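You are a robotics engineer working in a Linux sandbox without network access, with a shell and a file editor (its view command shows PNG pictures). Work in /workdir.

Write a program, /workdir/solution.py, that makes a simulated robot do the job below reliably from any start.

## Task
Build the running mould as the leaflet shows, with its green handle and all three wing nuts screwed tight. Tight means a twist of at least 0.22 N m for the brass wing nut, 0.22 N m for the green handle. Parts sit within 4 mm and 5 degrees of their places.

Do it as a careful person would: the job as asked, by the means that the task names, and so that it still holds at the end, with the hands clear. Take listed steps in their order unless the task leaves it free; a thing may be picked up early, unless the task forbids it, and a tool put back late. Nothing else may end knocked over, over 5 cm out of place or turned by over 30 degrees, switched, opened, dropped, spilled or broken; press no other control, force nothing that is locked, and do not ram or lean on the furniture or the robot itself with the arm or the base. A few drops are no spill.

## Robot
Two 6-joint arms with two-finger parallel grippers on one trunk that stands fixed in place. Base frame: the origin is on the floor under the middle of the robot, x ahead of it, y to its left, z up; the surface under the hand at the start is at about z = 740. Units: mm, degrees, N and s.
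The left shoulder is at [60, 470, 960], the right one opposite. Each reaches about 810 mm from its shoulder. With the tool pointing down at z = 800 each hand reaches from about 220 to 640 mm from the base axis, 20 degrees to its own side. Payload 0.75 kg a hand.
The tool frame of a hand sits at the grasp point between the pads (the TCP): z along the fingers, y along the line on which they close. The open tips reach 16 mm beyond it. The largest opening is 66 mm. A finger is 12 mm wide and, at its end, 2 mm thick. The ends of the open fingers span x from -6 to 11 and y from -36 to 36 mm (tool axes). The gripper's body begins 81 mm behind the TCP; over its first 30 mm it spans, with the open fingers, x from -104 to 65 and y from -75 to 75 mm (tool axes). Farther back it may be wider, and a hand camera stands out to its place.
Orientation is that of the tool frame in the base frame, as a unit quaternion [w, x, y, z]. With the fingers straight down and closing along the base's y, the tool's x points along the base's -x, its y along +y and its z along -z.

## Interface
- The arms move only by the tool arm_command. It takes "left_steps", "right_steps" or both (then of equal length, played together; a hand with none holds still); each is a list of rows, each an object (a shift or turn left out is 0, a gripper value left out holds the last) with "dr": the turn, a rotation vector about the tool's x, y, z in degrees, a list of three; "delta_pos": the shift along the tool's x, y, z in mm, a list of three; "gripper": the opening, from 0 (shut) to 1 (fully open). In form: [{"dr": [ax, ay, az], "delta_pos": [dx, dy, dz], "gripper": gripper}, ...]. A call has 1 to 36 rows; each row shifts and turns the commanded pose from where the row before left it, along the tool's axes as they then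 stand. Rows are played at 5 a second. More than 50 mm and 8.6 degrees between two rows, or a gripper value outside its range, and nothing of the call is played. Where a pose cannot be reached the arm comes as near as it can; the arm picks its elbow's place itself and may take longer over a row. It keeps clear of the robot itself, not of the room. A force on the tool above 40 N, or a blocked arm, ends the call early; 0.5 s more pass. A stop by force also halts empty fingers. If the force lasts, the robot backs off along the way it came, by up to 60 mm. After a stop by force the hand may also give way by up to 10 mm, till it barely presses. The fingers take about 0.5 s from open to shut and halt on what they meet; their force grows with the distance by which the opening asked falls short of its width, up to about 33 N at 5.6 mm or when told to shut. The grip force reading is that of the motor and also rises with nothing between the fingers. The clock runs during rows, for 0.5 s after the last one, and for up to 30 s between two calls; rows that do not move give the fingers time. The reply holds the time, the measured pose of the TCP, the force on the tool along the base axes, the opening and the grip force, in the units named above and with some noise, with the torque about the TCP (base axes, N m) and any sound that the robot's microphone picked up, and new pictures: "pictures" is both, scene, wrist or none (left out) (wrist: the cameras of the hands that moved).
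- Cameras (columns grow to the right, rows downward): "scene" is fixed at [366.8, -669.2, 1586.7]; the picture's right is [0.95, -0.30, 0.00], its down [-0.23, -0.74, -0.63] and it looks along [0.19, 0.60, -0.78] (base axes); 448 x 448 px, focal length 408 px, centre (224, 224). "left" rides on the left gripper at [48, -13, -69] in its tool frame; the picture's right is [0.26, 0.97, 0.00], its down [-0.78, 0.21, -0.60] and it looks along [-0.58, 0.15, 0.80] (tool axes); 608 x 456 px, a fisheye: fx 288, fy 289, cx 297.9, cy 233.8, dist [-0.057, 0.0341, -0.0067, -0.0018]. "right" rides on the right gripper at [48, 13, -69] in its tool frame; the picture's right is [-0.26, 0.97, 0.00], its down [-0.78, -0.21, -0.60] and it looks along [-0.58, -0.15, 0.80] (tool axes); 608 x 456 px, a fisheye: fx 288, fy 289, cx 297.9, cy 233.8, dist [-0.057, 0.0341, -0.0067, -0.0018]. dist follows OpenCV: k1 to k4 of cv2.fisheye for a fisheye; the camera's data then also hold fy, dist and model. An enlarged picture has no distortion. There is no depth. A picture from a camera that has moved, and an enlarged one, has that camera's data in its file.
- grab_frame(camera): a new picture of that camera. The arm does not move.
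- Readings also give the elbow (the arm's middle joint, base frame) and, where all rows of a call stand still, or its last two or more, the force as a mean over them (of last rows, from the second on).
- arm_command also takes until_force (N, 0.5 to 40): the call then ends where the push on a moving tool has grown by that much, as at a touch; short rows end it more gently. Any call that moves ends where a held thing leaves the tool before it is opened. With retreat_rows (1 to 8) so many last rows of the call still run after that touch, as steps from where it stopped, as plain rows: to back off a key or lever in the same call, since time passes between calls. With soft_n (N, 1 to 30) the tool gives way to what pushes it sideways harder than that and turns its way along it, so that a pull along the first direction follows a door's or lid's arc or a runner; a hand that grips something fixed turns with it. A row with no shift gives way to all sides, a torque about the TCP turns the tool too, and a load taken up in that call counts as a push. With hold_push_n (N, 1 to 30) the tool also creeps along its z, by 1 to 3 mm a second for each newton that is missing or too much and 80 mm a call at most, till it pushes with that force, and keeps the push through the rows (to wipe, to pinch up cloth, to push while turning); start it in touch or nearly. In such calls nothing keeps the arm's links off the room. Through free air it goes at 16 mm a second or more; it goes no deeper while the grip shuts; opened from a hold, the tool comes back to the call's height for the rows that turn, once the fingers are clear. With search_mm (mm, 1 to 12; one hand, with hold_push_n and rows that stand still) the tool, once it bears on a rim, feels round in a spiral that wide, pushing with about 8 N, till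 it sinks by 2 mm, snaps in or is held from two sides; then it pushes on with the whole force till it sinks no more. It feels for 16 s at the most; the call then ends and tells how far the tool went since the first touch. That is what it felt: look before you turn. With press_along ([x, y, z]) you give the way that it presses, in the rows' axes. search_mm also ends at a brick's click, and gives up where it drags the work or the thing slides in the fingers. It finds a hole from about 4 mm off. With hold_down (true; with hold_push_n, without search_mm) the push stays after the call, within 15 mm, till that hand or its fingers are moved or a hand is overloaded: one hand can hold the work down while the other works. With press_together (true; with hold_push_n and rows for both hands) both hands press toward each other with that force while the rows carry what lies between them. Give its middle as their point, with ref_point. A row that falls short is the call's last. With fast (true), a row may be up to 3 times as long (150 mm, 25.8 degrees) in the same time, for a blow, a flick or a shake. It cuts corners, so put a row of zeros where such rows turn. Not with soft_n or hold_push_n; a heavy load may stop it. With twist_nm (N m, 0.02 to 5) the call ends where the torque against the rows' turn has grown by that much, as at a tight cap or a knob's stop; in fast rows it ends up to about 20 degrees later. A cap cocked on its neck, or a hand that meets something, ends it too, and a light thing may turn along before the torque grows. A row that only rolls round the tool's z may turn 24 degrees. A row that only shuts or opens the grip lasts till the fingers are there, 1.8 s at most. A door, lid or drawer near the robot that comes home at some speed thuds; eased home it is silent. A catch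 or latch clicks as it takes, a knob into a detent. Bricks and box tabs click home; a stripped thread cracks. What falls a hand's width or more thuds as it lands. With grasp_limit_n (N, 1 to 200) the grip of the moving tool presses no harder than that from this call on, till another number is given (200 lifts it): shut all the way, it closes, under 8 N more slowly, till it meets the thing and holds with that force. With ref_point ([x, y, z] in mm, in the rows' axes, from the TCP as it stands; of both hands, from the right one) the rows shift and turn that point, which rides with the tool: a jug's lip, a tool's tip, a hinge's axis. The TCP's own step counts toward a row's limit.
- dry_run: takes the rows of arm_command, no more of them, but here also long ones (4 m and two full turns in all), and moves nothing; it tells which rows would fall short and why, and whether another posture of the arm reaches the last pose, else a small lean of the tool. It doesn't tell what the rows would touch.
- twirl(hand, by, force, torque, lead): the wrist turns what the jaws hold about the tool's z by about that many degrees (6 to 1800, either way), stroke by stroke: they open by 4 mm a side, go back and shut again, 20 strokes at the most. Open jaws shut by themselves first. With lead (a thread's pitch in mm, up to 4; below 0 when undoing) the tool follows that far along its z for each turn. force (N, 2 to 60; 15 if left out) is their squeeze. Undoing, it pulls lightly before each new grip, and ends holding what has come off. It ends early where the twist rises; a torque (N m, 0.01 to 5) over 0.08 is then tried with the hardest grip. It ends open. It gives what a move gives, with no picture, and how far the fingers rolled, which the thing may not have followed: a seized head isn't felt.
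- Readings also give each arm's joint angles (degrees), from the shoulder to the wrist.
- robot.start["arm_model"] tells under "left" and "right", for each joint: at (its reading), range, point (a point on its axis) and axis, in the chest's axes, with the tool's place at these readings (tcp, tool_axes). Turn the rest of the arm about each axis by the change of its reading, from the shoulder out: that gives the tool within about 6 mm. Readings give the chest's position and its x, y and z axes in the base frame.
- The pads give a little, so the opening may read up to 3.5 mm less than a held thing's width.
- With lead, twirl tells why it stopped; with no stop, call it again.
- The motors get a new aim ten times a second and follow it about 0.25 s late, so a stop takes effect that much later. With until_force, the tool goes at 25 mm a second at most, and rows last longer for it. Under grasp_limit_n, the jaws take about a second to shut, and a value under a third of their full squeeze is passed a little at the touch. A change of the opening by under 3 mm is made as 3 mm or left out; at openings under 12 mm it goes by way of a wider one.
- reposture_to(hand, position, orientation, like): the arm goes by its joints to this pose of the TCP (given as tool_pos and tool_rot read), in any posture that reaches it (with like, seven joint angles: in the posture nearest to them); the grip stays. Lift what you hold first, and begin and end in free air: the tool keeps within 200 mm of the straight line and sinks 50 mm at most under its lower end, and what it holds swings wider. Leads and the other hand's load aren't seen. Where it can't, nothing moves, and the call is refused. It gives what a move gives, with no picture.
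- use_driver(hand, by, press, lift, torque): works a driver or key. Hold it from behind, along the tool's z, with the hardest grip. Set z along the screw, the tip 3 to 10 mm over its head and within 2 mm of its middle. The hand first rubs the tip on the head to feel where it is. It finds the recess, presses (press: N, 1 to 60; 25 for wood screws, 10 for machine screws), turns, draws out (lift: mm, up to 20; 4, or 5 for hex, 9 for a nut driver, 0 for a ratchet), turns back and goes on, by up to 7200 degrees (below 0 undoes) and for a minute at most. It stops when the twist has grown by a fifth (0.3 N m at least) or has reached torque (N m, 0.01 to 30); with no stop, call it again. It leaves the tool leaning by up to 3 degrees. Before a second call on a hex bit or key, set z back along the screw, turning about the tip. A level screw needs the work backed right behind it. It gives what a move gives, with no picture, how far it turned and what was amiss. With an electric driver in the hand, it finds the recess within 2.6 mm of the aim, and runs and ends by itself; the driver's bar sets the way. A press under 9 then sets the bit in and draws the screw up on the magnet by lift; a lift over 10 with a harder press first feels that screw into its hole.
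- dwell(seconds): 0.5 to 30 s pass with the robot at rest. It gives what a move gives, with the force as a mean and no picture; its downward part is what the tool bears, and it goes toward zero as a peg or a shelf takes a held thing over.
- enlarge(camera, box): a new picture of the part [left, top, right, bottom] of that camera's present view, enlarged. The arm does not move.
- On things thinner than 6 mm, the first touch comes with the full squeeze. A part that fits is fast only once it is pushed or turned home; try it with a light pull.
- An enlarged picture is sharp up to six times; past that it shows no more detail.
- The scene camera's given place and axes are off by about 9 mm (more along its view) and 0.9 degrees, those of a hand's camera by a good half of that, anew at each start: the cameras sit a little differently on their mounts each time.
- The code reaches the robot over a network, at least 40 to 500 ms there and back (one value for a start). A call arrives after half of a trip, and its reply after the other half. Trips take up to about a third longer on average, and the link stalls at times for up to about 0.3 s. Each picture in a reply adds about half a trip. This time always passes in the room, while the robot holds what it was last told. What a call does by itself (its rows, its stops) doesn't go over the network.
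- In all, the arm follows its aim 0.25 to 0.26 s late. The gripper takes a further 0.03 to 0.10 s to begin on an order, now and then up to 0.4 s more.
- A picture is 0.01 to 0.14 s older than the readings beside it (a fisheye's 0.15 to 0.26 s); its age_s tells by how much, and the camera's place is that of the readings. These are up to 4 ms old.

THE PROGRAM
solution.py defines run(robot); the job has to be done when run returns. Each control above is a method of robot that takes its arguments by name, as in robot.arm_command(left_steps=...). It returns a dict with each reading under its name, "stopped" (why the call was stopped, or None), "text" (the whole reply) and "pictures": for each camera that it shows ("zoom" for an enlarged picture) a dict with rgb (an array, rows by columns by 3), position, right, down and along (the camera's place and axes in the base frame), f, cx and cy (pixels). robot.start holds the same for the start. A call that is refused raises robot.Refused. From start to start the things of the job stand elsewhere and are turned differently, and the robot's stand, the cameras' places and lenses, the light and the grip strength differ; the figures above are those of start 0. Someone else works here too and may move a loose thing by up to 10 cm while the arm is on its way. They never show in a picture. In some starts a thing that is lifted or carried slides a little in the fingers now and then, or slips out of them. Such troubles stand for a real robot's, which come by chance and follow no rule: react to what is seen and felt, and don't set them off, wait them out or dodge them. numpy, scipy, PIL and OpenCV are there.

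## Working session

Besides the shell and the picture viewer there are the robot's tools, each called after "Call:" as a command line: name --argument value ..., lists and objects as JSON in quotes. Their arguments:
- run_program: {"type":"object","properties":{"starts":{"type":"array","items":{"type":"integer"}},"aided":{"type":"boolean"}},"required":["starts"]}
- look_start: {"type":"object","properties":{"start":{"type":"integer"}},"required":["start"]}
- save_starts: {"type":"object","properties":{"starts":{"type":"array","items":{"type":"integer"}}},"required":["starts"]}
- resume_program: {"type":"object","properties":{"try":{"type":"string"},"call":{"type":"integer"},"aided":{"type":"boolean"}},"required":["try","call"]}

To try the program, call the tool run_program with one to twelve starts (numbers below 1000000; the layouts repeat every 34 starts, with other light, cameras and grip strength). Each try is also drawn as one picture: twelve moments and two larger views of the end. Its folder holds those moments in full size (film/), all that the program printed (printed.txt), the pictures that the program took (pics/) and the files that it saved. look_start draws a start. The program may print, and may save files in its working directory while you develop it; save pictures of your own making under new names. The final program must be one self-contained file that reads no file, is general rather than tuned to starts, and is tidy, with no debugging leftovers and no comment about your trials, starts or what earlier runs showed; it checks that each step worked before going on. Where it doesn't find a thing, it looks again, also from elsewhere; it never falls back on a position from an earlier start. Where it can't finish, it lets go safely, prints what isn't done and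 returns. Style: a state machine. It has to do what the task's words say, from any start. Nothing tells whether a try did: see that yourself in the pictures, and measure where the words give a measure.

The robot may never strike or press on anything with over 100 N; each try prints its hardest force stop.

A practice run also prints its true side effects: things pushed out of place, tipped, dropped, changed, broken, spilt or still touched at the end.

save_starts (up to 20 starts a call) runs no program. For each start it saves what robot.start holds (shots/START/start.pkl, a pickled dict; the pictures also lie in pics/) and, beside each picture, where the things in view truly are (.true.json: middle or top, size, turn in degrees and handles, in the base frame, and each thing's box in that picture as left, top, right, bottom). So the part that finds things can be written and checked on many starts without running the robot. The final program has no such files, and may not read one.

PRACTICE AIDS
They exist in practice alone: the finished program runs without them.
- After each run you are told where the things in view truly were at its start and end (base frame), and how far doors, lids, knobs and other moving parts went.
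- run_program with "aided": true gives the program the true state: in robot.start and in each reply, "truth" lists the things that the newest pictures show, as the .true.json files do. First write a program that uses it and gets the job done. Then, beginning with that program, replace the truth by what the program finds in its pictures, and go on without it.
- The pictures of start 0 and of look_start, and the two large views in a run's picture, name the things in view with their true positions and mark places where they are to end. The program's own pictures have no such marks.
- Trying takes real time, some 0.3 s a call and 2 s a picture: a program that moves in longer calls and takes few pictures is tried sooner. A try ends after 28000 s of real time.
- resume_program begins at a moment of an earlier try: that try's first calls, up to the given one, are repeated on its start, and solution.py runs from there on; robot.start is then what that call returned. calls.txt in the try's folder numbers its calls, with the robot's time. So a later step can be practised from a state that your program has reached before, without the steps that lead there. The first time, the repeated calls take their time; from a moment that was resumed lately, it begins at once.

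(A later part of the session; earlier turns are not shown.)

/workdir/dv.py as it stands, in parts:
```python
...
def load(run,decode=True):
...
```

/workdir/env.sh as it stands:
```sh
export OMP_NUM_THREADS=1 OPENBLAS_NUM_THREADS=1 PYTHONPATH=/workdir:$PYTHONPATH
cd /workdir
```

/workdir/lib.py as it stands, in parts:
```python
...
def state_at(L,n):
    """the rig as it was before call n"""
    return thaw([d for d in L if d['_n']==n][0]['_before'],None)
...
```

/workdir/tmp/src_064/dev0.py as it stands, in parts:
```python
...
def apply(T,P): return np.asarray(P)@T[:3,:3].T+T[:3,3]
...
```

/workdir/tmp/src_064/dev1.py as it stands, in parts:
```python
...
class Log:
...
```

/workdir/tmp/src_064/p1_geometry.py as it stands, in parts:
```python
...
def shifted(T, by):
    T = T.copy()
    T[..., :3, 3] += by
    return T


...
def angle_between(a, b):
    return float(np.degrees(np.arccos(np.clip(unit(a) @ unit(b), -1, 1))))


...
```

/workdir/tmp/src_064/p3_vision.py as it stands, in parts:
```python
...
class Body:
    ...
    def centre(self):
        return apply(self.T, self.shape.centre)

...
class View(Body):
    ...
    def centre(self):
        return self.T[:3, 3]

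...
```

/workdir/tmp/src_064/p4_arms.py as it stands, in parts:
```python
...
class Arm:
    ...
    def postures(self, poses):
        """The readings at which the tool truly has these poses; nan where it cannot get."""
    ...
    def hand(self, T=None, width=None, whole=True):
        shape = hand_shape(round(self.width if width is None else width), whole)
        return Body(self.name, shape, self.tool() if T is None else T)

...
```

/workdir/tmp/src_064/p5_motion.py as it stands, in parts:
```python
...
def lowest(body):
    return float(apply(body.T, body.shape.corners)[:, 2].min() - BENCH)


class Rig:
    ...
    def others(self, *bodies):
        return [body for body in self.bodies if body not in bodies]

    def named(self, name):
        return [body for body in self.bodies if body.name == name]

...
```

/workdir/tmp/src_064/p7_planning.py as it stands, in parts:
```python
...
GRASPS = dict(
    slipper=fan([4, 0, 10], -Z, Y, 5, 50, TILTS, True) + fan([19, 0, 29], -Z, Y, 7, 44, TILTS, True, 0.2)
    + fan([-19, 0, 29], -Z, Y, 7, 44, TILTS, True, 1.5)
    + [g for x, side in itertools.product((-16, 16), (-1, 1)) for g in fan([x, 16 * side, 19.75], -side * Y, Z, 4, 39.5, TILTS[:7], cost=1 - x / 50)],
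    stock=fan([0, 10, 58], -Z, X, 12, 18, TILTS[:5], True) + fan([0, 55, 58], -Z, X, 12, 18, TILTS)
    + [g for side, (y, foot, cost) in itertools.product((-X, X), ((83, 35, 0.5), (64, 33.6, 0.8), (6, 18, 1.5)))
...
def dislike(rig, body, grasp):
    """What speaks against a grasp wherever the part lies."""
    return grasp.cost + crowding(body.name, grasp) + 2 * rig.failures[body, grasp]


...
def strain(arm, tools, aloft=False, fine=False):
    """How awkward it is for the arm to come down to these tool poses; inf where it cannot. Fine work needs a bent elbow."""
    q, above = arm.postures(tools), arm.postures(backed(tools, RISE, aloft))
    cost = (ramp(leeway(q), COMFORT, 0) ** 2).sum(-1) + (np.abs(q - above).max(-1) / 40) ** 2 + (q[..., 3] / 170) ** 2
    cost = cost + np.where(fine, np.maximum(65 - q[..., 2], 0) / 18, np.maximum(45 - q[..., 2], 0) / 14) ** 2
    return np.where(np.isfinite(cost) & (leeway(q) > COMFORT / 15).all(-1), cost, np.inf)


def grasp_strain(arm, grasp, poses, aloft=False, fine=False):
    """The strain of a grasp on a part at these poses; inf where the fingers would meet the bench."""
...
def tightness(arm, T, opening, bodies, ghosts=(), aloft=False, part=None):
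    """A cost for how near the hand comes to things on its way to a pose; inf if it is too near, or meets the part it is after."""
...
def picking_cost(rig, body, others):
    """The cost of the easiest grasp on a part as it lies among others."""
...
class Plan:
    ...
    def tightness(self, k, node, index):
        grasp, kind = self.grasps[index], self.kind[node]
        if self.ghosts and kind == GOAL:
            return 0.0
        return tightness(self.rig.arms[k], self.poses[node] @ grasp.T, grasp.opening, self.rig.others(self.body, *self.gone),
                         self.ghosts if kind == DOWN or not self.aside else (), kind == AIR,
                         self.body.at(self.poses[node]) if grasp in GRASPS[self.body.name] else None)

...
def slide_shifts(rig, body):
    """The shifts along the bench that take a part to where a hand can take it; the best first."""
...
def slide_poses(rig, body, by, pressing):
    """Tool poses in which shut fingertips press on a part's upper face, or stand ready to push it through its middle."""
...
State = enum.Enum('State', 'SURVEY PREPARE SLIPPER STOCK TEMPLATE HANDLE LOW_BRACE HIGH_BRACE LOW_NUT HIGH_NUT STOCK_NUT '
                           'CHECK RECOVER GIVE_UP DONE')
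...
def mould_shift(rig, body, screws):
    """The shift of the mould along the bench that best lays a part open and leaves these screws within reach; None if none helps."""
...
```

```bash
. /workdir/env.sh; cd /workdir; grep -n -A40 "== STOCK_NUT" runs/064_start74/trace.txt | cut -c1-200 | head -40; echo; grep -n -A400 "== STOCK_NUT" runs/064_start72/trace.txt | cut -c1-170 | grep -v "twist" | head -150
```

```text
473:[1102] == STOCK_NUT cpu 210 wall 2776
474-[1102] nut rS(553,-152|t14) rD(548,-195|t32) rD(548,-195|t13) rD(290,200|t47) lD(290,200|t17) lA(362,26|t94) rA(362,26|t42) rD(540,-240|t45) rD(540,-240|t0) rG(475,-67|t0)
475-[1107] confirm nut 0.00 [ 0.48 -2.14  0.06 -0.22 -0.22  4.92]
476-[1107] Lost screw_on:2766>start_thread:2430>present:2391>bring:2137>pick:2020>confirm:1876 : the nut is not where it was
477-[1107] == RECOVER cpu 212 wall 2787
478-[1185] track 0.73 1333 [0.28 0.22 0.24 0.04] stock yaw 0.50
479-[1185] in place? 0.13 [0.09 0.65 2.85]
480-[1185] doubt nut 0.00 0.69 [ 48.37  82.6    4.16 -32.8   -3.43 -31.17]
481:[1185] == STOCK_NUT cpu 219 wall 2900
482-[1185] nut 
483-[1185] Stuck screw_on:2766>start_thread:2430>present:2391>bring:2130>slide:2097 : there is no free way to move the nut
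484-[1185] == RECOVER cpu 226 wall 2907
485-[1265] track 0.75 1422 [ 0.1  -0.03  0.29  0.03] stock yaw 0.50
486-[1265] in place? 0.08 [-0.38  0.38  2.13]
487-[1265] draw away None
488:[1265] == STOCK_NUT cpu 230 wall 3011
489-[1265] nut 
490-[1265] Stuck screw_on:2766>start_thread:2430>present:2391>bring:2130>slide:2097 : there is no free way to move the nut
491-[1265] == RECOVER cpu 237 wall 3018
492-[1345] track 0.75 1935 [0.09 0.12 0.25 0.05] stock yaw 0.50
493-[1345] in place? 0.10 [0.83 0.23 2.89]
494-[1345] draw away None
495:[1345] == STOCK_NUT cpu 241 wall 3145
496-[1345] nut 
497-[1345] Stuck screw_on:2766>start_thread:2430>present:2391>bring:2130>slide:2097 : there is no free way to move the nut
498-[1345] == GIVE_UP cpu 248 wall 3153

525:[1246] == STOCK_NUT cpu 242 wall 2995
526-[1246] nut rS(534,-152|t2) rA(329,-34|t38) lA(329,-34|t99) lD(580,440|t45) lD(580,440|t0) lG(312,190|t0)
527-[1252] confirm nut 0.71 [ 0.64 -0.36 -0.7  -3.28 -0.65 -0.65]
528-[1258] confirm nut 0.63 [ 0.05  0.09  0.22  0.92 -0.7  -0.29]
529-[1266] inspect nut 0.72 [-0.82 -0.5   0.34 -0.04 -1.86 -0.63] 8.70 [0. 0. 0.]
530-[1266] nut rA(329,-34|t38) lA(329,-34|t99) lD(580,440|t45) lD(580,440|t0) lG(312,190|t0)
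531-[1270] inspect nut 0.80 [ 0.31 -0.01 -0.59 -0.1   0.35  0.03] 8.70 [0. 0. 0.]
532-[1275] taker sees 0.76 [ 0.34  0.57 -1.13 -1.14  1.79  0.46]
533-[1278] taker sees 0.70 [ 0.15 -0.53  0.51 -1.35 -0.33 -0.58]
534-[1287] inspect nut 0.69 [ 0.18  0.27  0.04  0.23  0.22 -0.04] 39.70 [0. 0. 0.]
535-[1287] nut lD(540,440|t45) lD(540,440|t0) lG(312,190|t0)
536-[1291] inspect nut 0.74 [-0.26  0.12  0.77 -0.26  0.66 -0.07] 39.70 [0. 0. 0.]
537-[1297] confirm nut 0.75 [-0.02  0.46 -0.67 -1.18  0.17 -0.66]
538-[1297] nut lS(540,440|t1) lG(312,190|t0)
539-[1301] confirm nut 0.69 [-0.49  0.97  0.11  1.99 -0.38  0.04]
540-[1305] confirm nut 0.70 [ 0.11  0.2   0.03  0.17 -0.04  0.07]
541-[1311] inspect nut 0.71 [-0.29  0.5  -0.2  -0.55 -0.34 -0.2 ] 39.70 [0. 0. 0.]
542-[1311] nut lG(312,190|t1)
543-[1314] inspect nut 0.81 [-0.06 -0.08  0.26  0.29  0.38  0.12] 39.70 [0. 0. 0.]
544-[1314] track 0.83 256 [-0.6  -0.71 -0.15 -0.5 ] stock yaw 0.27
545-[1317] inspect nut 0.76 [ 0.13 -0.03 -0.23  0.1   0.02  0.12] 39.70 [0. 0. 0.]
546-[1317] track 0.86 236 [-0.12  0.08 -0.2   0.03] stock yaw 0.27
547-[1320] inspect nut 0.76 [-0.02  0.03  0.04 -0.14  0.02 -0.13] 39.70 [0. 0. 0.]
548-[1320] feed [-0.8  0.9  2.1] tip 0.2
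549-[1323] inspect nut 0.73 [-0.78  0.16  0.11 -0.71 -2.61  0.11] 39.70 [0. 0. 0.]
550-[1323] feed [ 0.5 -0.1 -0. ] tip 2.7
551-[1326] inspect nut 0.75 [-0.35 -0.11  0.4   0.43 -0.55 -0.02] 39.70 [0. 0. 0.]
552-[1326] feed [ 0.  -0.  -1.5] tip 3.2
553-[1329] inspect nut 0.74 [-0.08 -0.12 -0.19  0.41 -0.42  0.03] 39.70 [0. 0. 0.]
554-[1329] feed [-0.1  0.1 -1.1] tip 3.6
555-[1332] inspect nut 0.74 [-0.78  0.1  -0.81 -0.26 -0.9  -0.31] 39.70 [0. 0. 0.]
556-[1332] feed [ 0.1 -0.3 -1.9] tip 4.5
557-[1337] inspect nut 0.81 [ 0.23 -0.01 -4.55  0.27 -0.03 -1.41] 37.80 [0. 0. 0.]
558-[1337] track 0.82 383 [-0.05  0.12 -0.01 -0.14] stock yaw 0.27
559-[1337] thread -1.89 -2.32 -158.49 37.80
560-[1340] inspect nut 0.80 [ 0.07 -0.01 -0.16 -0.01 -0.1  -0.03] 37.80 [0. 0. 0.]
561-[1340] track 0.82 380 [-2.31  2.57  0.78  0.26] stock yaw 0.27
562-[1340] pull -1.75 2.39 0.78 [0.45 0.25]
563-[1343] inspect nut 0.80 [-0.25  0.08 -0.55 -0.33  0.28  0.05] 37.50 [0. 0. 0.]
564-[1343] track 0.82 388 [ 0.9  -0.59 -0.05 -0.16] stock yaw 0.27
565-[1347] track 0.77 869 [ 0.96  0.6  -0.11  0.1 ] stock yaw 0.27
566-[1347] sight nut 0.81 height -2.55 yaw -155.27
567-[1353] stroke 20.80 180.66 0.10 39.70
568-[1358] track 0.77 842 [-0.41  0.36 -0.05 -0.01] stock yaw 0.27
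569-[1358] sight nut 0.78 height -3.16 yaw 24.28
570-[1361] stroke 19.91 179.81 0.10 39.70
571-[1366] track 0.77 838 [-0.05  0.07 -0.1  -0.07] stock yaw 0.27
572-[1366] sight nut 0.77 height -3.81 yaw -155.49
573-[1370] stroke 20.33 180.22 0.11 39.70
574-[1375] track 0.78 837 [-0.03  0.14 -0.08 -0.17] stock yaw 0.27
575-[1375] sight nut 0.77 height -4.36 yaw 24.19
576-[1378] stroke 20.21 179.78 0.10 39.70
577-[1383] track 0.77 844 [-0.06  0.1  -0.08 -0.04] stock yaw 0.27
578-[1383] sight nut 0.76 height -4.97 yaw -155.66
579-[1387] stroke 19.97 179.64 0.08 39.70
580-[1392] track 0.77 846 [-0.43 -0.01 -0.08 -0.03] stock yaw 0.27
581-[1392] sight nut 0.75 height -5.56 yaw 24.59
582-[1396] stroke 19.79 179.69 0.10 39.70
583-[1401] track 0.78 852 [-0.14  0.31 -0.09 -0.02] stock yaw 0.27
584-[1401] sight nut 0.75 height -6.38 yaw -155.03
585-[1405] stroke 20.49 180.07 0.16 39.70
586-[1410] track 0.77 851 [-0.17  0.63 -0.26 -0.18] stock yaw 0.27
587-[1410] sight nut 0.77 height -7.07 yaw 25.09
588-[1413] stroke 20.31 56.07 -0.21 39.70
589-[1417] track 0.80 780 [-0.01 -0.41 -0.14 -0.04] stock yaw 0.27
590-[1417] sight nut 0.82 height -7.16 yaw -30.72
591-[1426] pressing [-0.73  0.43  0.01] 46.02
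592-[1428] track 0.82 718 [ 0.06  0.37 -0.22  0.13] stock yaw 0.27
593-[1428] sight nut 0.77 height -7.43 yaw -31.00
594-[1431] track 0.80 721 [-0.01 -0.03 -0.18 -0.02] stock yaw 0.27
595-[1431] sight nut 0.74 height -7.06 yaw -30.86
604-[1445] walked [2.86 1.46]
605-[1445] stroke 44.42 34.31 0.36 23.20
606-[1448] track 0.60 823 [-0.1   1.05  0.   -1.74] stock yaw 0.27
607-[1448] sight nut 0.74 height -7.36 yaw -61.63
608-[1459] pressing [1.01 0.74 0.52] 52.06
609-[1461] track 0.80 802 [-0.25 -0.32 -0.14 -0.48] stock yaw 0.27
610-[1461] sight nut 0.75 height -6.88 yaw -61.32
611-[1464] track 0.75 859 [ 0.47 -0.16 -0.11 -0.  ] stock yaw 0.27
612-[1464] sight nut 0.77 height -7.18 yaw -61.22
618-[1473] walked [2.49 2.42]
619-[1473] stroke 10.75 10.13 0.42 23.90
620-[1476] track 0.66 817 [-0.49 -0.88 -0.21 -2.16] stock yaw 0.27
621-[1476] wider 0.36 0.76 [ 0.85  0.36 -0.  ]
622-[1476] sight nut 0.76 height -7.55 yaw -66.24
623-[1487] pressing [1.2  1.11 0.44] 52.06
624-[1489] track 0.81 768 [-1.08  0.31 -0.15 -0.17] stock yaw 0.27
625-[1489] sight nut 0.78 height -6.93 yaw -66.36
626-[1492] track 0.79 889 [ 0.37  0.02 -0.09 -0.04] stock yaw 0.27
627-[1492] sight nut 0.77 height -7.22 yaw -66.15
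632-[1499] walked [3.05 1.44]
633-[1499] stroke 2.78 1.25 0.05 21.70
634-[1502] track 0.62 813 [-0.78 -1.01 -0.18 -2.43] stock yaw 0.27
635-[1502] wider 0.21 0.74 [ 1.58  0.85 -0.  ]
636-[1502] sight nut 0.74 height -7.26 yaw -68.38
637-[1513] pressing [-0.    0.96  0.6 ] 52.06
638-[1515] track 0.80 765 [-1.93 -0.24 -0.18 -0.47] stock yaw 0.27
639-[1515] sight nut 0.79 height -6.77 yaw -68.25
640-[1518] track 0.78 892 [ 0.46 -0.26  0.04 -0.07] stock yaw 0.27
641-[1518] sight nut 0.76 height -7.08 yaw -68.02
647-[1526] walked [3.84 2.13]
648-[1526] stroke -3.09 9.98 0.57 24.80
649-[1529] track 0.60 760 [-0.96 -0.81 -0.1  -2.68] stock yaw 0.27
650-[1529] wider 0.36 0.30 [ 0.45  3.29 -0.  ]
651-[1529] sight nut 0.36 height -7.55 yaw -60.37
652-[1529] Lost screw_on:2771>tighten:2616>wrench:2607>sight:2460 : the nut is not on its stud
653-[1529] == RECOVER cpu 271 wall 3787
654-[1612] track 0.73 1848 [0.18 0.04 0.11 0.01] stock yaw 0.27
655-[1612] in place? 0.45 [ 0.97 -0.12  1.62]
656-[1612] doubt nut 0.49
657:[1612] == STOCK_NUT cpu 277 wall 3927
658-[1612] nut lS(330,208|t1) lG(330,208|t0)
659-[1617] confirm nut 0.77 [ 0.35  0.07 -0.04 -0.27  0.97 -4.15]
660-[1621] confirm nut 0.72 [-0.18 -0.08  0.2  -0.17 -0.    0.28]
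661-[1628] inspect nut 0.61 [ 1.39 -2.12  3.3   7.51  4.21 -1.84] 39.10 [0. 0. 0.]
662-[1628] nut lG(330,208|t9)
663-[1629] Lost screw_on:2766>start_thread:2430>present:2401>put:2051>reach:1944>go:1013>follow:937>play:918 : the nut has slipped out of the fingers
664-[1629] == RECOVER cpu 280 wall 3966
665-[1710] doubt slipper 0.17 0.41 [-9.28 19.02 -0.07  0.05 -0.04 -0.18]
666-[1710] Lost recover:2850>try_place:2816>track:2228 : the slipper is not where it was
667-[1710] == RECOVER cpu 295 wall 4081
668-[1788] doubt slipper 0.17 0.44 [-9.58 18.71  0.02  0.06 -0.06 -0.14]
669-[1788] doubt slipper 0.17 0.44 [-9.58 18.71  0.02  0.06 -0.06 -0.14]
670-[1788] doubt nut 0.11 0.43 [ -25.54 -173.26   82.39  -19.12   25.72  -72.5 ]
671-[1788] Lost recover:2852 : the slipper is nowhere to be seen
672-[1788] == GIVE_UP cpu 326 wall 4240
```

```bash
. /workdir/env.sh; cd /workdir; cat runs/0[456]*/trace.txt | grep "in place?" | awk '{print $4}' | sort | tr '\n' ' '; echo; cat > t_r.py <<'E'
from lib import *
L=dv.load('064_start74'); rig=state_at(L,1266); rig.robot=Log.__new__(Log)
body=[b for b in rig.named('nut') if not b.base][0]; print(body.T, rig.failures[body])
for b in rig.bodies: print(b.name,b.centre.round(),end='; ')
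print()
for arm in rig.arms:
  for i,g in enumerate(GRASPS['nut']):
    T=body.T@g.T
    c=grasp_strain(arm,g,body.T[None])[0]
    if np.isfinite(c): print(arm.name,i,g.width,g.cost,'tilt',round(angle_between(T[:3,2],-Z)),'h',round(lowest(arm.hand(T,g.opening)),1),arm.postures(T),c,dislike(rig,body,g),tightness(arm,T,g.opening,rig.others(body),part=body))
print(picking_cost(rig,body,rig.others(body)))
sh=slide_shifts(rig,body); print(sh[:12])
for by in sh[:4]:
    tools=np.array(list(slide_poses(rig,body,by,False))).reshape(-1,4,4)
    print(by,len(tools),[np.isfinite(sum(strain(arm, shifted(tools, share * by), fine=True) for share in (0, 0.5, 1))).sum() for arm in rig.arms])
print(mould_shift(rig,body,[State.STOCK_NUT]))
print([t for t in L[-1].get('truth',[]) if 'nut' in t['name']])
E
timeout 500 python t_r.py
```

```text
0.03 0.03 0.05 0.06 0.06 0.06 0.06 0.06 0.06 0.07 0.07 0.07 0.07 0.07 0.08 0.08 0.08 0.08 0.08 0.09 0.09 0.09 0.10 0.10 0.10 0.10 0.11 0.11 0.11 0.12 0.12 0.12 0.12 0.13 0.13 0.13 0.13 0.13 0.13 0.13 0.13 0.13 0.14 0.14 0.14 0.15 0.15 0.15 0.16 0.16 0.17 0.18 0.18 0.19 0.20 0.21 0.21 0.21 0.23 0.23 0.24 0.24 0.28 0.28 0.45 0.63 
[[ -0.98   0.11   0.16 601.5 ]
 [  0.19   0.51   0.84 -68.84]
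 [  0.01   0.85  -0.52 751.52]
 [  0.     0.     0.     1.  ]] 0
leaflet [855. -57. 874.]; stock [400. -52. 792.]; slipper [337. -39. 792.]; brace [417.   0. 818.]; brace [ 394. -107.  830.]; template [412. -55. 777.]; rest [487. 355. 781.]; handle [345. -41. 834.]; nut [ 314. -147.  846.]; nut [360.  68. 833.]; nut [603. -61. 747.]; 
inf
[array([-45.92, 110.87,   0.  ]), array([-84.85,  84.85,   0.  ]), array([-56.57,  56.57,   0.  ]), array([-113.14,  113.14,    0.  ]), array([-61.23, 147.82,   0.  ]), array([  0., 160.,   0.]), array([-30.61,  73.91,   0.  ]), array([-110.87,   45.92,    0.  ]), array([-73.91,  30.61,   0.  ])]
[-45.92 110.87   0.  ] 125 [np.int64(0), np.int64(7)]
[-84.85  84.85   0.  ] 183 [np.int64(0), np.int64(17)]
[-56.57  56.57   0.  ] 178 [np.int64(0), np.int64(15)]
[-113.14  113.14    0.  ] 182 [np.int64(0), np.int64(16)]
None
[{'name': 'brass wing nut', 'centre': [311.0, -151.0, 846.0], 'size': [41.0, 15.0, 19.0], 'yaw': -108.0, 'tilt': 0, 'foot_top_z': [836.0, 855.0]}, {'name': 'brass wing nut', 'centre': [358.0, 64.0, 834.0], 'size': [41.0, 15.0, 19.0], 'yaw': -29.0, 'tilt': 0, 'foot_top_z': [824.0, 843.0]}, {'name': 'brass wing nut', 'centre': [600.0, -66.0, 746.0], 'size': [41.0, 15.0, 19.0], 'yaw': 169.0, 'tilt': 121, 'foot_top_z': [735.0, 758.0]}]
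```

```bash
. /workdir/env.sh; cd /workdir; grep -n -A400 "== STOCK_NUT" runs/064_start77/trace.txt | cut -c1-190 | grep -v "twist\|confirm\|sight\|track\|stroke" | head -110; grep -n -B30 "does not go over" runs/064_start71/trace.txt | cut -c1-150 | head -50
```

```text
492:[1163] == STOCK_NUT cpu 229 wall 2576
493-[1163] nut rS(601,-305|t44) rD(380,-160|t45) lD(380,-160|t35) lD(500,240|t35) lD(500,240|t0) lG(515,103|t0)
496-[1177] inspect nut 0.68 [-0.24  0.1   0.12  0.23  0.05  0.26] 39.50 [0. 0. 0.]
497-[1177] nut rD(380,-160|t45) lD(380,-160|t35) lD(500,240|t35) lD(500,240|t0) lG(515,103|t0)
498-[1180] inspect nut 0.63 [ 0.88  0.07 -1.01  0.35  1.31  0.19] 39.50 [0. 0. 0.]
500-[1187] nut rS(380,-160|t2) rD(380,-160|t0) lD(380,-160|t35) lD(500,240|t35) lD(500,240|t0) lG(515,103|t0)
503-[1202] inspect nut 0.59 [-0.21  0.44 -0.41 -0.41 -0.07  0.14] 39.50 [0. 0. 0.]
504-[1202] nut rD(380,-160|t0) lD(380,-160|t35) lD(500,240|t35) lD(500,240|t0) lG(515,103|t0)
505-[1205] inspect nut 0.58 [-0.01 -0.   -0.01 -0.   -0.11 -0.02] 39.50 [0. 0. 0.]
507-[1213] nut rS(381,-159|t1) rD(380,-160|t0) lD(380,-160|t35) lD(500,240|t35) lD(500,240|t0) lG(515,103|t0)
510-[1227] inspect nut 0.60 [-0.32  0.45 -0.45 -0.48 -0.31  0.21] 39.50 [0. 0. 0.]
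511-[1227] nut rD(380,-160|t1) lD(380,-160|t35) lD(500,240|t35) lD(500,240|t0) lG(515,103|t0)
512-[1230] inspect nut 0.59 [-0.03  0.03  0.05 -0.18  0.09  0.01] 39.50 [0. 0. 0.]
514-[1236] nut rS(381,-159|t1) rD(380,-160|t0) lD(380,-160|t35) lD(500,240|t35) lD(500,240|t0) lG(515,103|t0)
517-[1250] inspect nut 0.57 [0.53 0.23 0.09 0.23 0.02 0.06] 39.50 [0. 0. 0.]
518-[1250] nut rD(380,-160|t0) lD(380,-160|t35) lD(500,240|t35) lD(500,240|t0) lG(515,103|t0)
519-[1253] inspect nut 0.58 [-0.02 -0.    0.01  0.04 -0.01  0.02] 39.50 [0. 0. 0.]
521-[1259] nut rS(382,-160|t1) rD(380,-160|t0) lD(380,-160|t35) lD(500,240|t35) lD(500,240|t0) lG(515,103|t0)
524-[1275] inspect nut 0.59 [-0.02  0.3  -0.13  0.01  0.01 -0.02] 39.50 [0. 0. 0.]
525-[1275] nut rD(380,-160|t0) lD(380,-160|t35) lD(500,240|t35) lD(500,240|t0) lG(515,103|t0)
526-[1278] inspect nut 0.58 [ 0.01  0.01 -0.01  0.01  0.08  0.05] 39.50 [0. 0. 0.]
528-[1285] Setback screw_on:2766>start_thread:2430>present:2391>bring:2142 : the nut does not get to its place
529-[1285] == RECOVER cpu 244 wall 2741
530:[1354] == STOCK_NUT cpu 246 wall 2833
531-[1354] nut lS(381,-160|t35) lD(500,240|t35) lD(500,240|t0) lG(514,102|t0)
534-[1369] inspect nut 0.72 [ 0.1   0.57 -0.05 -0.14  0.66 -0.01] 39.50 [0. 0. 0.]
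535-[1370] nut lD(500,240|t36) lD(500,240|t0) lG(514,102|t0)
536-[1373] inspect nut 0.80 [ 0.11 -0.06 -0.56 -0.08 -1.09  0.  ] 39.50 [0. 0. 0.]
538-[1381] nut lS(500,240|t1) lG(514,102|t0)
541-[1394] inspect nut 0.58 [-0.39  0.39 -0.22 -0.2  -0.08 -0.29] 39.50 [0. 0. 0.]
542-[1394] nut lG(514,102|t0)
543-[1397] inspect nut 0.81 [-0.03  0.04  0.1  -0.21  0.34 -0.1 ] 39.50 [0. 0. 0.]
545-[1403] inspect nut 0.80 [ 0.15 -0.09 -0.26  0.22 -0.02  0.18] 39.50 [0. 0. 0.]
547-[1406] inspect nut 0.79 [ 0.04 -0.05 -0.03  0.2   0.04  0.06] 39.50 [0. 0. 0.]
548-[1406] feed [-0.3  1.4  2.4] tip 0.2
549-[1409] inspect nut 0.79 [-1.05  0.01  0.31  0.02 -2.62 -0.21] 39.50 [0. 0. 0.]
550-[1409] feed [ 0.  -0.1 -0.4] tip 2.6
551-[1412] inspect nut 0.77 [-0.23 -0.07  0.03  0.16 -0.84  0.07] 39.50 [0. 0. 0.]
552-[1412] feed [-0.   0.2 -1.3] tip 3.4
553-[1415] inspect nut 0.77 [-0.24  0.    0.01  0.07 -0.81  0.12] 39.50 [0. 0. 0.]
554-[1415] feed [-0.   0.2 -1.3] tip 4.3
555-[1415] Setback screw_on:2766>start_thread:2435>winding:2412>posture:949 : the left arm cannot reach [514. 102. 860.]
556-[1415] == RECOVER cpu 252 wall 2914
557-[1419] inspect nut 0.59 [ 0.3  -0.17  0.17  0.8   0.61 -0.07] 39.50 [0. 0. 0.]
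559:[1498] == STOCK_NUT cpu 255 wall 3005
560-[1498] nut lS(540,241|t1) lG(514,103|t0)
563-[1513] inspect nut 0.58 [ 0.4   0.34 -0.41 -0.16  0.02 -0.23] 39.50 [0. 0. 0.]
564-[1513] nut lG(514,103|t0)
565-[1516] inspect nut 0.80 [-0.1   0.09  0.34 -0.37  0.68 -0.08] 39.50 [0. 0. 0.]
567-[1522] inspect nut 0.79 [ 0.16 -0.12 -0.27  0.4  -0.09  0.18] 39.50 [0. 0. 0.]
569-[1525] inspect nut 0.81 [-0.05 -0.02  0.06  0.15 -0.04  0.17] 39.50 [0. 0. 0.]
570-[1525] feed [ 0.8 -0.8  3.7] tip 0.2
571-[1528] inspect nut 0.82 [ 0.85 -0.2   0.34  0.79  2.31 -0.26] 39.50 [0. 0. 0.]
572-[1528] feed [-0.3 -0.1  0.3] tip 2.5
573-[1531] inspect nut 0.81 [-0.24 -0.02  0.11 -0.02 -0.73 -0.08] 39.50 [0. 0. 0.]
574-[1531] feed [ 0.1  0.2 -1.3] tip 1.8
575-[1534] inspect nut 0.80 [-0.19  0.    0.08  0.05 -0.56  0.04] 39.50 [0. 0. 0.]
576-[1534] feed [ 0.1 -0.5 -0.3] tip 1.4
577-[1537] inspect nut 0.78 [-0.2  -0.05 -0.13  0.29 -0.84 -0.08] 39.50 [0. 0. 0.]
578-[1537] feed [-0.1  0.3 -1.5] tip 1.3
579-[1540] inspect nut 0.81 [-0.24 -0.05 -0.03  0.14 -1.   -0.  ] 39.50 [0. 0. 0.]
580-[1540] feed [-0.   0.8 -1.5] tip 1.7
581-[1543] inspect nut 0.79 [-0.27 -0.01 -0.1  -0.01 -1.13  0.04] 39.50 [0. 0. 0.]
582-[1543] feed [-0.   0.8 -1.3] tip 2.4
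583-[1548] inspect nut 0.77 [-0.16 -0.07 -0.13  0.27 -0.24 -0.42] 39.50 [0. 0. 0.]
585-[1548] thread -1.33 -2.45 -154.50 39.50
609-[1638] pressing [-0.33  1.64 -0.3 ] 24.85
625-[1657] walked [0.23 0.89]
629-[1671] pressing [-0.27  0.24  0.34] 35.07
644-[1688] walked [-0.36 -3.31]
648-[1694] == CHECK cpu 267 wall 3471
650-[1703] STOCK 0.66 [-0.01 -0.03  0.72  0.03 -0.07 -0.03]
651-[1703] TEMPLATE 0.72 [-0.45 -0.43  0.34  0.4  -0.02  0.03]
652-[1703] HANDLE 0.74 [ 0.39 -0.17  0.27  0.48 -0.47 -0.05]
653-[1703] LOW_BRACE 0.74 [ 0.99 -0.2   0.1   0.19 -0.05 -0.22]
654-[1703] HIGH_BRACE 0.82 [ 0.21  1.67  0.09  0.04 -0.47  0.11]
655-[1703] LOW_NUT 0.63 [-0.02 -0.31  0.96  0.68 -0.24  0.15]
656-[1703] HIGH_NUT 0.69 [ 0.27  0.4   0.29 -0.33  0.28  0.14]
657-[1703] STOCK_NUT 0.71 [-0.1  -0.86 -0.43 -0.88  0.33 -0.04]
351-[863] inspect brace 0.63 [-0.88  0.02 -1.1  -0.02 -0.18 -0.02] 22.80 [0. 0. 0.]
352-[863] feed [-0.6 -0.  30.5] tip 1.3
353-[867] inspect brace 0.63 [ 0.16  0.02 -0.16 -0.05  0.09 -0.03] 22.80 [0. 0. 0.]
354-[867] track 0.77 641 [-0.1  -0.15 -0.18 -0.07] stock yaw 0.50 [ 0.07 -0.09 -0.26  0.   -0.09  0.  ] [ 0.5   0.26 -0.19  0.05 -0.04  0.06]
355-[871] inspect brace 0.62 [ 0.54  0.02 -0.08  0.02 -0.06  0.  ] 22.80 [0. 0. 0.]
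356-[871] feed [-0.7  0.1 33.9] tip 0.1
357-[875] inspect brace 0.64 [ 0.3   0.   -0.17 -0.03  0.07 -0.01] 22.80 [0. 0. 0.]
358-[875] feed [-0.4  0.8 31.1] tip 0.2
359-[879] inspect brace 0.64 [-0.79  0.02 -1.44  0.02 -0.01  0.03] 22.80 [0. 0. 0.]
360-[879] feed [-2.6 -0.2 31.3] tip 0.2
361-[883] inspect brace 0.62 [ 1.02  0.03 -0.06 -0.   -0.12  0.  ] 22.80 [0. 0. 0.]
362-[883] feed [-1.9 -0.9 30.7] tip 0.3
363-[887] inspect brace 0.66 [ 0.66  0.05 -0.17 -0.06 -0.01 -0.07] 22.80 [0. 0. 0.]
364-[887] track 0.77 637 [-0.01  0.03 -0.17 -0.06] stock yaw 0.46 [ 0.13 -0.17 -0.44 -0.06 -0.    0.  ] [ 0.61  0.34 -0.14  0.05 -0.05  0.06]
365-[891] inspect brace 0.64 [ 0.64  0.   -0.12 -0.01 -0.05  0.  ] 22.80 [0. 0. 0.]
366-[891] feed [-0.4 -0.8 31.3] tip 0.0
367-[895] inspect brace 0.59 [ 1.66  0.01  0.98 -0.01 -1.39 -0.06] 22.80 [0. 0. 0.]
368-[895] feed [ 1.9  0.1 30.6] tip 1.6
369-[899] inspect brace 0.59 [ 1.3   0.03  0.54 -0.1  -0.88  0.21] 22.80 [0. 0. 0.]
370-[899] feed [ 4.1 -0.1 31.1] tip 2.6
371-[903] inspect brace 0.59 [ 0.23  0.02  0.05 -0.04 -0.08 -0.05] 22.80 [0. 0. 0.]
372-[903] track 0.77 631 [-0.29 -0.08 -0.27 -0.03] stock yaw 0.40 [ 0.18 -0.2  -0.13  0.11  0.08 -0.  ] [ 0.48  0.34 -0.3   0.05 -0.04  0.03]
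373-[907] inspect brace 0.60 [ 0.62  0.02 -0.06  0.01 -0.05  0.03] 22.80 [0. 0. 0.]
374-[907] feed [ 0.6  0.8 31.4] tip 0.1
375-[911] inspect brace 0.60 [ 0.83  0.03 -0.19  0.04  0.03  0.03] 22.80 [0. 0. 0.]
376-[911] feed [ 0.5 -0.6 31.7] tip 0.1
377-[915] inspect brace 0.60 [ 0.86  0.02 -0.07  0.05 -0.1   0.04] 22.80 [0. 0. 0.]
378-[915] feed [-0.1 -0.6 31.3] tip 0.2
379-[919] inspect brace 0.60 [ 0.5   0.03 -0.08 -0.05 -0.01 -0.05] 22.80 [0. 0. 0.]
380-[919] track 0.76 628 [ 0.08 -0.11 -0.19 -0.06] stock yaw 0.48 [ 0.28 -0.33 -0.41  0.05  0.07  0.  ] [ 0.56  0.42 -0.21  0.06 -0.05  0.04]
381:[919] Setback put_on:2760>lower:2312 : the brace does not go over its studs
```

```bash
. /workdir/env.sh; cd /workdir; grep -n "LIES" -A8 src/p6*.py | head -30; cat > t_r.py <<'E'
from lib import *
L=dv.load('064_start74'); rig=state_at(L,1266); rig.robot=Log.__new__(Log)
body=[b for b in rig.named('nut') if not b.base][0]
print(lowest(body), apply(body.T,[20.6,0,15.1]))
for i,g in enumerate(GRASPS['nut']):
    T=body.T@g.T; h=lowest(rig.arms[0].hand(T,g.opening))
    if h>-4 and abs(T[2,1])<g.slant: print(i,g.width,round(g.cost,2),'approach',T[:3,2],'h',round(h,1))
sh=slide_shifts(rig,body); arm=rig.arms[1]
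for by in sh[:9]:
    tools=np.array(list(slide_poses(rig,body,by,False))).reshape(-1,4,4)
    c=sum(strain(arm, shifted(tools, share * by), fine=True) for share in (0, 0.5, 1))
    print(by,[[round(tightness(arm, shifted(T, share * by), 0, rig.others(body), part=None if share else body),1) for share in (0,.3,.6,1)] for T in tools[np.isfinite(c)][:5]])
E
timeout 500 python t_r.py
```

```text
7:LIES = dict(
8-    slipper=[(np.eye(3), 0)], rest=[(np.eye(3), 0)], leaflet=[(np.eye(3), 0)],
9-    stock=[(np.eye(3), 0), (ry(90), 0), (ry(-90), 0)],
10-    brace=[(np.eye(3), 0), (rx(90), 0)],
11-    nut=[(rx(90) @ rz(roll), -0.7) for roll in (0, -17, 17)] + [(rx(119), -0.3), (np.eye(3), 0)],
12-    handle=[(rx(77), 0), (np.eye(3), 0), (rx(180), 0)],
13-    template=[(ry(roll), 0) for roll in (-69, 90, 180, -25, 0, 25, 55, 125, -45, -90, -125)]
14-    + [(rx(pitch), 0) for pitch in (-13, -7, 7, 13)] + [(np.eye(3), 12), (ry(-75), 8), (ry(-59), 0)])
15-FALLEN = dict(slipper=[(rx(94.5), 0), (rx(-94.5), 0)])
--
98:    return [resting(body.shape, rz(azimuth(body.T[:3, 2]) + 90) @ R, body.centre, lift) for R, lift in LIES['nut'][:-1]]
99-
100-
101-def guesses(views, name, lies, region, bench, known, most):
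102-    """The poses on the bench, in one of these lies, that best match where the thing's colour is seen."""
103-    shape, (inner, outer) = SHAPES[name], probes(name)
104-    step = 3.0 if shape.radius < 40 else 4.0
105-    tall = max(apply(resting(shape, R, Z, lift), inner)[:, 2].max() - BENCH for R, lift in lies)
106-    corner = np.append(region[0] - shape.radius - 20, BENCH + 1.5)
--
160:    scored, lies, region = [], LIES[name] + fallen * FALLEN.get(name, []), LEAFLET_AREA if name == 'leaflet' else WORK_AREA
161-    for T in guesses(views, name, lies, region, bench, known, 30 if name == 'template' else 8 + 6 * count):
162-        body = Body(name, SHAPES[name], T)
163-        scored.append((refine(nearest_views(views, body, known, 4), body, known, (12, 8, 4, 2)), body))
164-    found = []
165-    for score, body in sorted(scored, key=lambda s: -s[0]):
166-        sure = sum(other.score > 0.6 for other in found) >= count
167-        if len(found) < count + 2 and not sure and score > 0.2 and not any(overlap(body, other) for other in found + known):
168-            body = polish(views, body, known)
-0.1585578293575054 [583.63 -52.23 743.96]
6 41 0.68 approach [ 0.03  0.24 -0.97] h -1.2
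7 41 0.68 approach [ 0.03  0.24 -0.97] h -1.2
14 41 0.45 approach [-0.11 -0.51 -0.85] h -3.1
15 41 0.45 approach [-0.11 -0.51 -0.85] h -3.1
18 41 0.57 approach [-0.03 -0.11 -0.99] h -1.5
19 41 0.57 approach [-0.03 -0.11 -0.99] h -1.5
26 41 1.02 approach [ 0.06  0.4  -0.92] h -1.4
27 41 1.02 approach [ 0.06  0.4  -0.92] h -1.4
30 11 1.0 approach [-0.11 -0.51 -0.85] h -1.2
31 11 1.0 approach [-0.11 -0.51 -0.85] h -1.2
32 11 1.07 approach [ 0.15 -0.54 -0.83] h -2.1
33 11 1.07 approach [ 0.15 -0.54 -0.83] h -2.1
34 11 1.07 approach [-0.36 -0.44 -0.82] h -2.2
35 11 1.07 approach [-0.36 -0.44 -0.82] h -2.2
36 11 1.15 approach [ 0.4  -0.53 -0.75] h -3.0
37 11 1.15 approach [ 0.4  -0.53 -0.75] h -3.0
38 11 1.15 approach [-0.59 -0.34 -0.73] h -3.1
39 11 1.15 approach [-0.59 -0.34 -0.73] h -3.1
40 9.5 1.4 approach [-0.11 -0.51 -0.85] h 2.1
41 9.5 1.4 approach [-0.11 -0.51 -0.85] h 2.1
42 9.5 1.47 approach [ 0.15 -0.54 -0.83] h 1.2
43 9.5 1.47 approach [ 0.15 -0.54 -0.83] h 1.2
44 9.5 1.47 approach [-0.36 -0.44 -0.82] h 1.0
45 9.5 1.47 approach [-0.36 -0.44 -0.82] h 1.0
46 9.5 1.82 approach [ 0.6  -0.5  -0.62] h 0.0
47 9.5 1.82 approach [ 0.6  -0.5  -0.62] h -3.8
51 9.5 1.82 approach [-0.76 -0.23 -0.61] h 0.0
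[-45.92 110.87   0.  ] [[inf, inf, inf, inf], [inf, inf, inf, inf], [inf, inf, inf, inf], [inf, inf, inf, inf], [inf, inf, inf, inf]]
[-84.85  84.85   0.  ] [[np.float64(0.0), inf, inf, inf], [np.float64(0.0), np.float64(0.2), inf, inf], [np.float64(0.0), np.float64(1.1), inf, inf], [np.float64(0.0), np.float64(0.5), inf, inf], [inf, inf, inf, inf]]
[-56.57  56.57   0.  ] [[inf, inf, inf, inf], [np.float64(0.0), inf, inf, inf], [inf, inf, inf, inf], [np.float64(1.3), inf, inf, inf], [np.float64(0.2), inf, inf, inf]]
[-113.14  113.14    0.  ] [[inf, inf, inf, inf], [inf, inf, inf, inf], [np.float64(0.8), inf, inf, inf], [inf, inf, inf, inf], [np.float64(0.0), inf, inf, inf]]
[-61.23 147.82   0.  ] [[inf, inf, inf, inf], [inf, inf, inf, inf]]
[  0. 160.   0.] []
[-30.61  73.91   0.  ] [[inf, inf, inf, inf], [inf, inf, inf, inf], [inf, inf, inf, inf], [inf, inf, inf, inf], [np.float64(0.0), np.float64(0.4), inf, inf]]
[-110.87   45.92    0.  ] [[np.float64(0.0), np.float64(0.9), inf, inf], [inf, inf, inf, inf], [inf, inf, inf, inf], [np.float64(0.0), inf, inf, inf], [inf, inf, inf, inf]]
[-73.91  30.61   0.  ] [[inf, inf, inf, inf], [np.float64(0.2), inf, inf, inf], [np.float64(1.6), inf, inf, inf], [np.float64(0.0), np.float64(0.5), inf, inf], [np.float64(0.4), inf, inf, inf]]
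```

```bash
. /workdir/env.sh; cd /workdir; for f in runs/049_*/trace.txt runs/054_*/trace.txt runs/058_*/trace.txt runs/064_*/trace.txt; do grep -A7 "is not where it was\|slipped out" $f | grep "doubt\|is not where\|slipped out" | sed 's/Lost.* : //' | cut -c1-110 | tr '\n' ' ' | cut -c1-330; [ -n "$(grep 'not where it was\|slipped out' $f)" ] && echo " <${f:5:11}"; done | grep -v '^$'
```

```text
[1118] the nut has slipped out of the fingers [1198] doubt nut 0.34 0.62 [ 4.11  1.13  2.71 -0.85 31.02 -1.17] [1417] the nut has slipped out of the fingers [1497] doubt nut 0.00 0.80 [ 47.77 -28.37   3.25  12.91 -19.45 -18.94] [1533] the nut has slipped out of the fingers [1614] doubt nut 0.12 0.65 [   6.7     8.84   18.64  -63
 <049_start36
[1179] the nut is not where it was [1257] doubt nut 0.00 0.65 [ 21.   -95.48   0.58  -1.35  -1.73   6.43] 
 <049_start39
[806] the nut has slipped out of the fingers [886] doubt nut 0.42 0.62 [ 1.46 -0.21  3.04 -1.18 25.81  0.23] [897] the nut has slipped out of the fingers [978] doubt nut 0.07 0.75 [-12.27  -2.51  -4.41  19.3  -28.34  -3.42] 
 <049_start44
[1148] the nut has slipped out of the fingers [1228] doubt nut 0.38 0.69 [ 0.03 -1.5   3.84 29.   -2.45  0.55] 
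 <049_start46
[503] the handle has slipped out of the fingers [584] doubt handle 0.10 0.47 [-19.86  -3.82   0.57  -5.66  -6.28  45.13] 
 <049_start49
[132] the nut is not where it was [210] doubt nut 0.00 0.69 [24.2  44.51 -0.62 16.2   5.37 24.9 ] 
 <049_start52
[512] the handle is not where it was [590] doubt handle 0.00 0.70 [ -14.14 -118.5    10.56  -43.54  -71.19  -79.67] 
 <049_start53
[254] the stock is not where it was [332] doubt stock 0.16 0.79 [-2.88 45.77  9.01 66.93  5.78 -0.45] [332] doubt template 0.53 0.80 [-0.17  1.5  -1.24  4.41 -0.05  0.22] 
 <049_start54
[1506] the nut is not where it was [1584] doubt leaflet 0.54 0.52 [ 0.11 -0.13 -0.02 -0.06 -0.15 -0.03] [1584] doubt nut 0.00 0.57 [40.71 57.05  0.19  2.63 -1.78 -2.5 ] 
 <054_start42
[88] the slipper has slipped out of the fingers [168] doubt slipper 0.01 [168] doubt slipper 0.01 [246] doubt slipper 0.01 0.64 [ 41.29   8.6   24.53 126.13  10.21 117.63] 
 <054_start56
[770] the nut is not where it was [848] doubt nut 0.00 0.67 [-54.27  -4.5   -0.23  16.5   -3.45  -0.35] 
 <054_start57
[1233] the nut is not where it was [1312] doubt leaflet 0.52 0.51 [ 0.07 -0.27 -0.01 -0.16 -0.11 -0.05] [1312] doubt nut 0.00 0.61 [-79.77   5.59   3.12  26.06 -18.01 -23.8 ] 
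 <054_start58
[336] the handle has slipped out of the fingers [416] doubt handle 0.00 0.69 [  66.82 -133.01    9.48  -27.35  -74.72  -73.49] [449] the handle has slipped out of the fingers [530] doubt handle 0.00 0.51 [ -9.24 -78.7   44.27 136.82 116.03   0.27] [534] the handle is not where it was [615] doubt handle 0.00 0.54 [  38.36   69.58
 <054_start60
[1067] the nut is not where it was [1145] doubt nut 0.00 0.64 [ -51.55  -28.97    1.76    0.03   -1.12 -177.45] 
 <054_start61
[209] the nut has slipped out of the fingers [290] doubt nut 0.00 0.68 [  80.09   64.55   10.88   82.83 -128.25  -91.05] [290] doubt nut 0.54 0.55 [   0.19    0.12    0.     -0.92   -5.1  -179.89] [392] the template has slipped out of the fingers [472] doubt template 0.20 0.66 [ -2.99 -25.52  -2.2   -9.91  -1.19  -2.01] [491] th
 <054_start63
[143] the nut has slipped out of the fingers [223] doubt nut 0.54 0.72 [ -0.39  -0.14   4.62  23.09 -20.18   1.34] 
 <054_start66
[132] the template is not where it was [1288] the brace is not where it was [1366] doubt brace 0.00 0.82 [88.53  3.16 -0.05  0.05 -0.01 -0.14] 
 <058_start38
[807] the brace has slipped out of the fingers [887] doubt brace 0.22 0.78 [   7.78   -4.81   -0.27    0.29    0.08 -177.95] [984] the nut is not where it was [1062] doubt nut 0.00 0.57 [-21.27  67.89  -0.01   1.34  -0.82  -1.14] 
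 <058_start43
[757] the brace has slipped out of the fingers 
 <058_start47
[366] the handle has slipped out of the fingers [446] doubt handle 0.05 0.77 [  1.91 -18.24  -2.62   2.93   3.75  18.22] [824] the nut has slipped out of the fingers [904] doubt nut 0.06 0.69 [ -8.81 -11.39   2.84  25.37 -14.44  15.92] [1127] the nut has slipped out of the fingers [1207] doubt nut 0.00 0.65 [  18.58    0.06    2
 <058_start90
[1629] the nut has slipped out of the fingers [1710] doubt slipper 0.17 0.41 [-9.28 19.02 -0.07  0.05 -0.04 -0.18] [1710] the slipper is not where it was [1788] doubt slipper 0.17 0.44 [-9.58 18.71  0.02  0.06 -0.06 -0.14] [1788] doubt slipper 0.17 0.44 [-9.58 18.71  0.02  0.06 -0.06 -0.14] [1788] doubt nut 0.11 0.43 [ -25.54 -1
 <064_start72
[1107] the nut is not where it was [1185] doubt nut 0.00 0.69 [ 48.37  82.6    4.16 -32.8   -3.43 -31.17] 
 <064_start74
[245] the template has slipped out of the fingers [325] doubt leaflet 0.55 0.53 [ 0.1  -0.06 -0.02 -0.01 -0.17  0.01] [325] doubt template 0.07 0.66 [ -1.71  47.92 -24.37  13.03   0.1   -6.5 ] 
 <064_start81
[697] the nut is not where it was [775] doubt nut 0.00 0.66 [ 57.61  10.46  -0.48  15.93   4.38 -14.12] 
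 <064_start94
```

```bash
. /workdir/env.sh; cd /workdir; cat runs/058_*/trace.txt runs/064_*/trace.txt | grep "\] track 0" | awk '{printf "%.2f\n", int($3*25)/25}' | sort | uniq -c | tr '\n' ' '; echo; sed -n 596,648p runs/064_start72/trace.txt | grep twist | cut -c1-40 | tr '\n' ';'; grep -n "^def fit" -A62 src/p3*.py
```

```text
      1 0.36       1 0.44       2 0.48       3 0.52       7 0.56      21 0.60      37 0.64     204 0.68     606 0.72     708 0.76     245 0.80      54 0.84       3 0.88 
[1438] twist 9.93 0.01 21.70;[1439] twist 19.71 0.08 21.70;[1440] twist 29.91 0.04 21.70;[1441] twist 39.22 0.19 22.30;[1442] twist 49.29 0.21 22.60;[1443] twist 59.10 0.32 22.60;[1444] twist 63.18 0.28 22.60;[1445] twist 73.31 0.36 23.20;[1469] twist 10.14 0.04 22.30;[1470] twist 19.93 0.02 22.30;[1471] twist 29.84 0.02 22.30;[1472] twist 39.81 -0.01 20.80;[1473] twist 49.13 0.42 23.90;[1496] twist 9.82 0.02 22.00;[1497] twist 20.06 0.05 22.00;[1498] twist 29.96 0.01 22.00;[1499] twist 40.25 0.05 21.70;[1522] twist 9.89 0.10 21.70;[1523] twist 19.56 0.03 21.70;[1524] twist 29.48 0.10 21.70;[1525] twist 39.08 0.27 22.60;[1526] twist 48.98 0.57 24.80;170:def fit(views, loose, fixed=(), reaches=(8, 4, 2), spacing=5.0):
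171-    """Moves bodies till their edges lie on those in the pictures; loose maps each, and any view that may move, to its slack.
172-
173-    Returns for each body the share of its edge points that found an edge, and their number.
174-    """
175-    things = sorted(loose, key=lambda thing: thing.base is None)
176-    bodies, seats = [thing for thing in things if thing not in views], [thing.seat for thing in things]
177-    slot = {thing: slice(6 * i, 6 * i + 6) for i, thing in enumerate(things)}
178-    prior = block_diag(*(loose[thing] for thing in things))
179-    for reach in reaches:
180-        found = [Edges(view, body, bodies + list(fixed), reach, spacing) for view in views for body in bodies]
181-        found = [edges for edges in found if len(edges.points)]
182-        for width in (0.7 * reach, 0.45 * reach, 0.35 * reach):
183-            guesses = [thing.at(thing.T @ inv(thing.seat) @ seat) for thing, seat in zip(things, seats)]
184-            drift = np.concatenate([np.r_[t.centre - g.centre, rvec(t.T[:3, :3] @ g.T[:3, :3].T)] for t, g in zip(things, guesses)])
185-            H, g = prior, prior @ drift
186-            for edges in found:
187-                miss, weight = edges.misses(width)
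188-                points, slopes = edges.slopes()
189-                J = np.zeros((len(miss), len(prior)))
190-                for thing, way in ((edges.body, 1), (edges.body.base, 1), (edges.view, -1)):
191-                    if thing in slot:
192-                        J[:, slot[thing]] = way * np.hstack([slopes, np.radians(np.cross(points - thing.centre, slopes))])
193-                weight = weight / (0.7 + 0.3 * reach) ** 2
194-                H, g = H + J.T @ (J * weight[:, None]), g + J.T @ (weight * miss)
195-            step = -np.linalg.solve(H, g)
196-            for thing in things:
197-                nudge(thing, step[slot[thing]])
198-    result = {}
199-    for body in bodies:
200-        weights = np.concatenate([edges.misses(1.5)[1] for edges in found if edges.body is body] + [[]])
201-        result[body] = float(weights.sum() / max(len(weights), 1)), len(weights)
202-    return result
203-
204-
```

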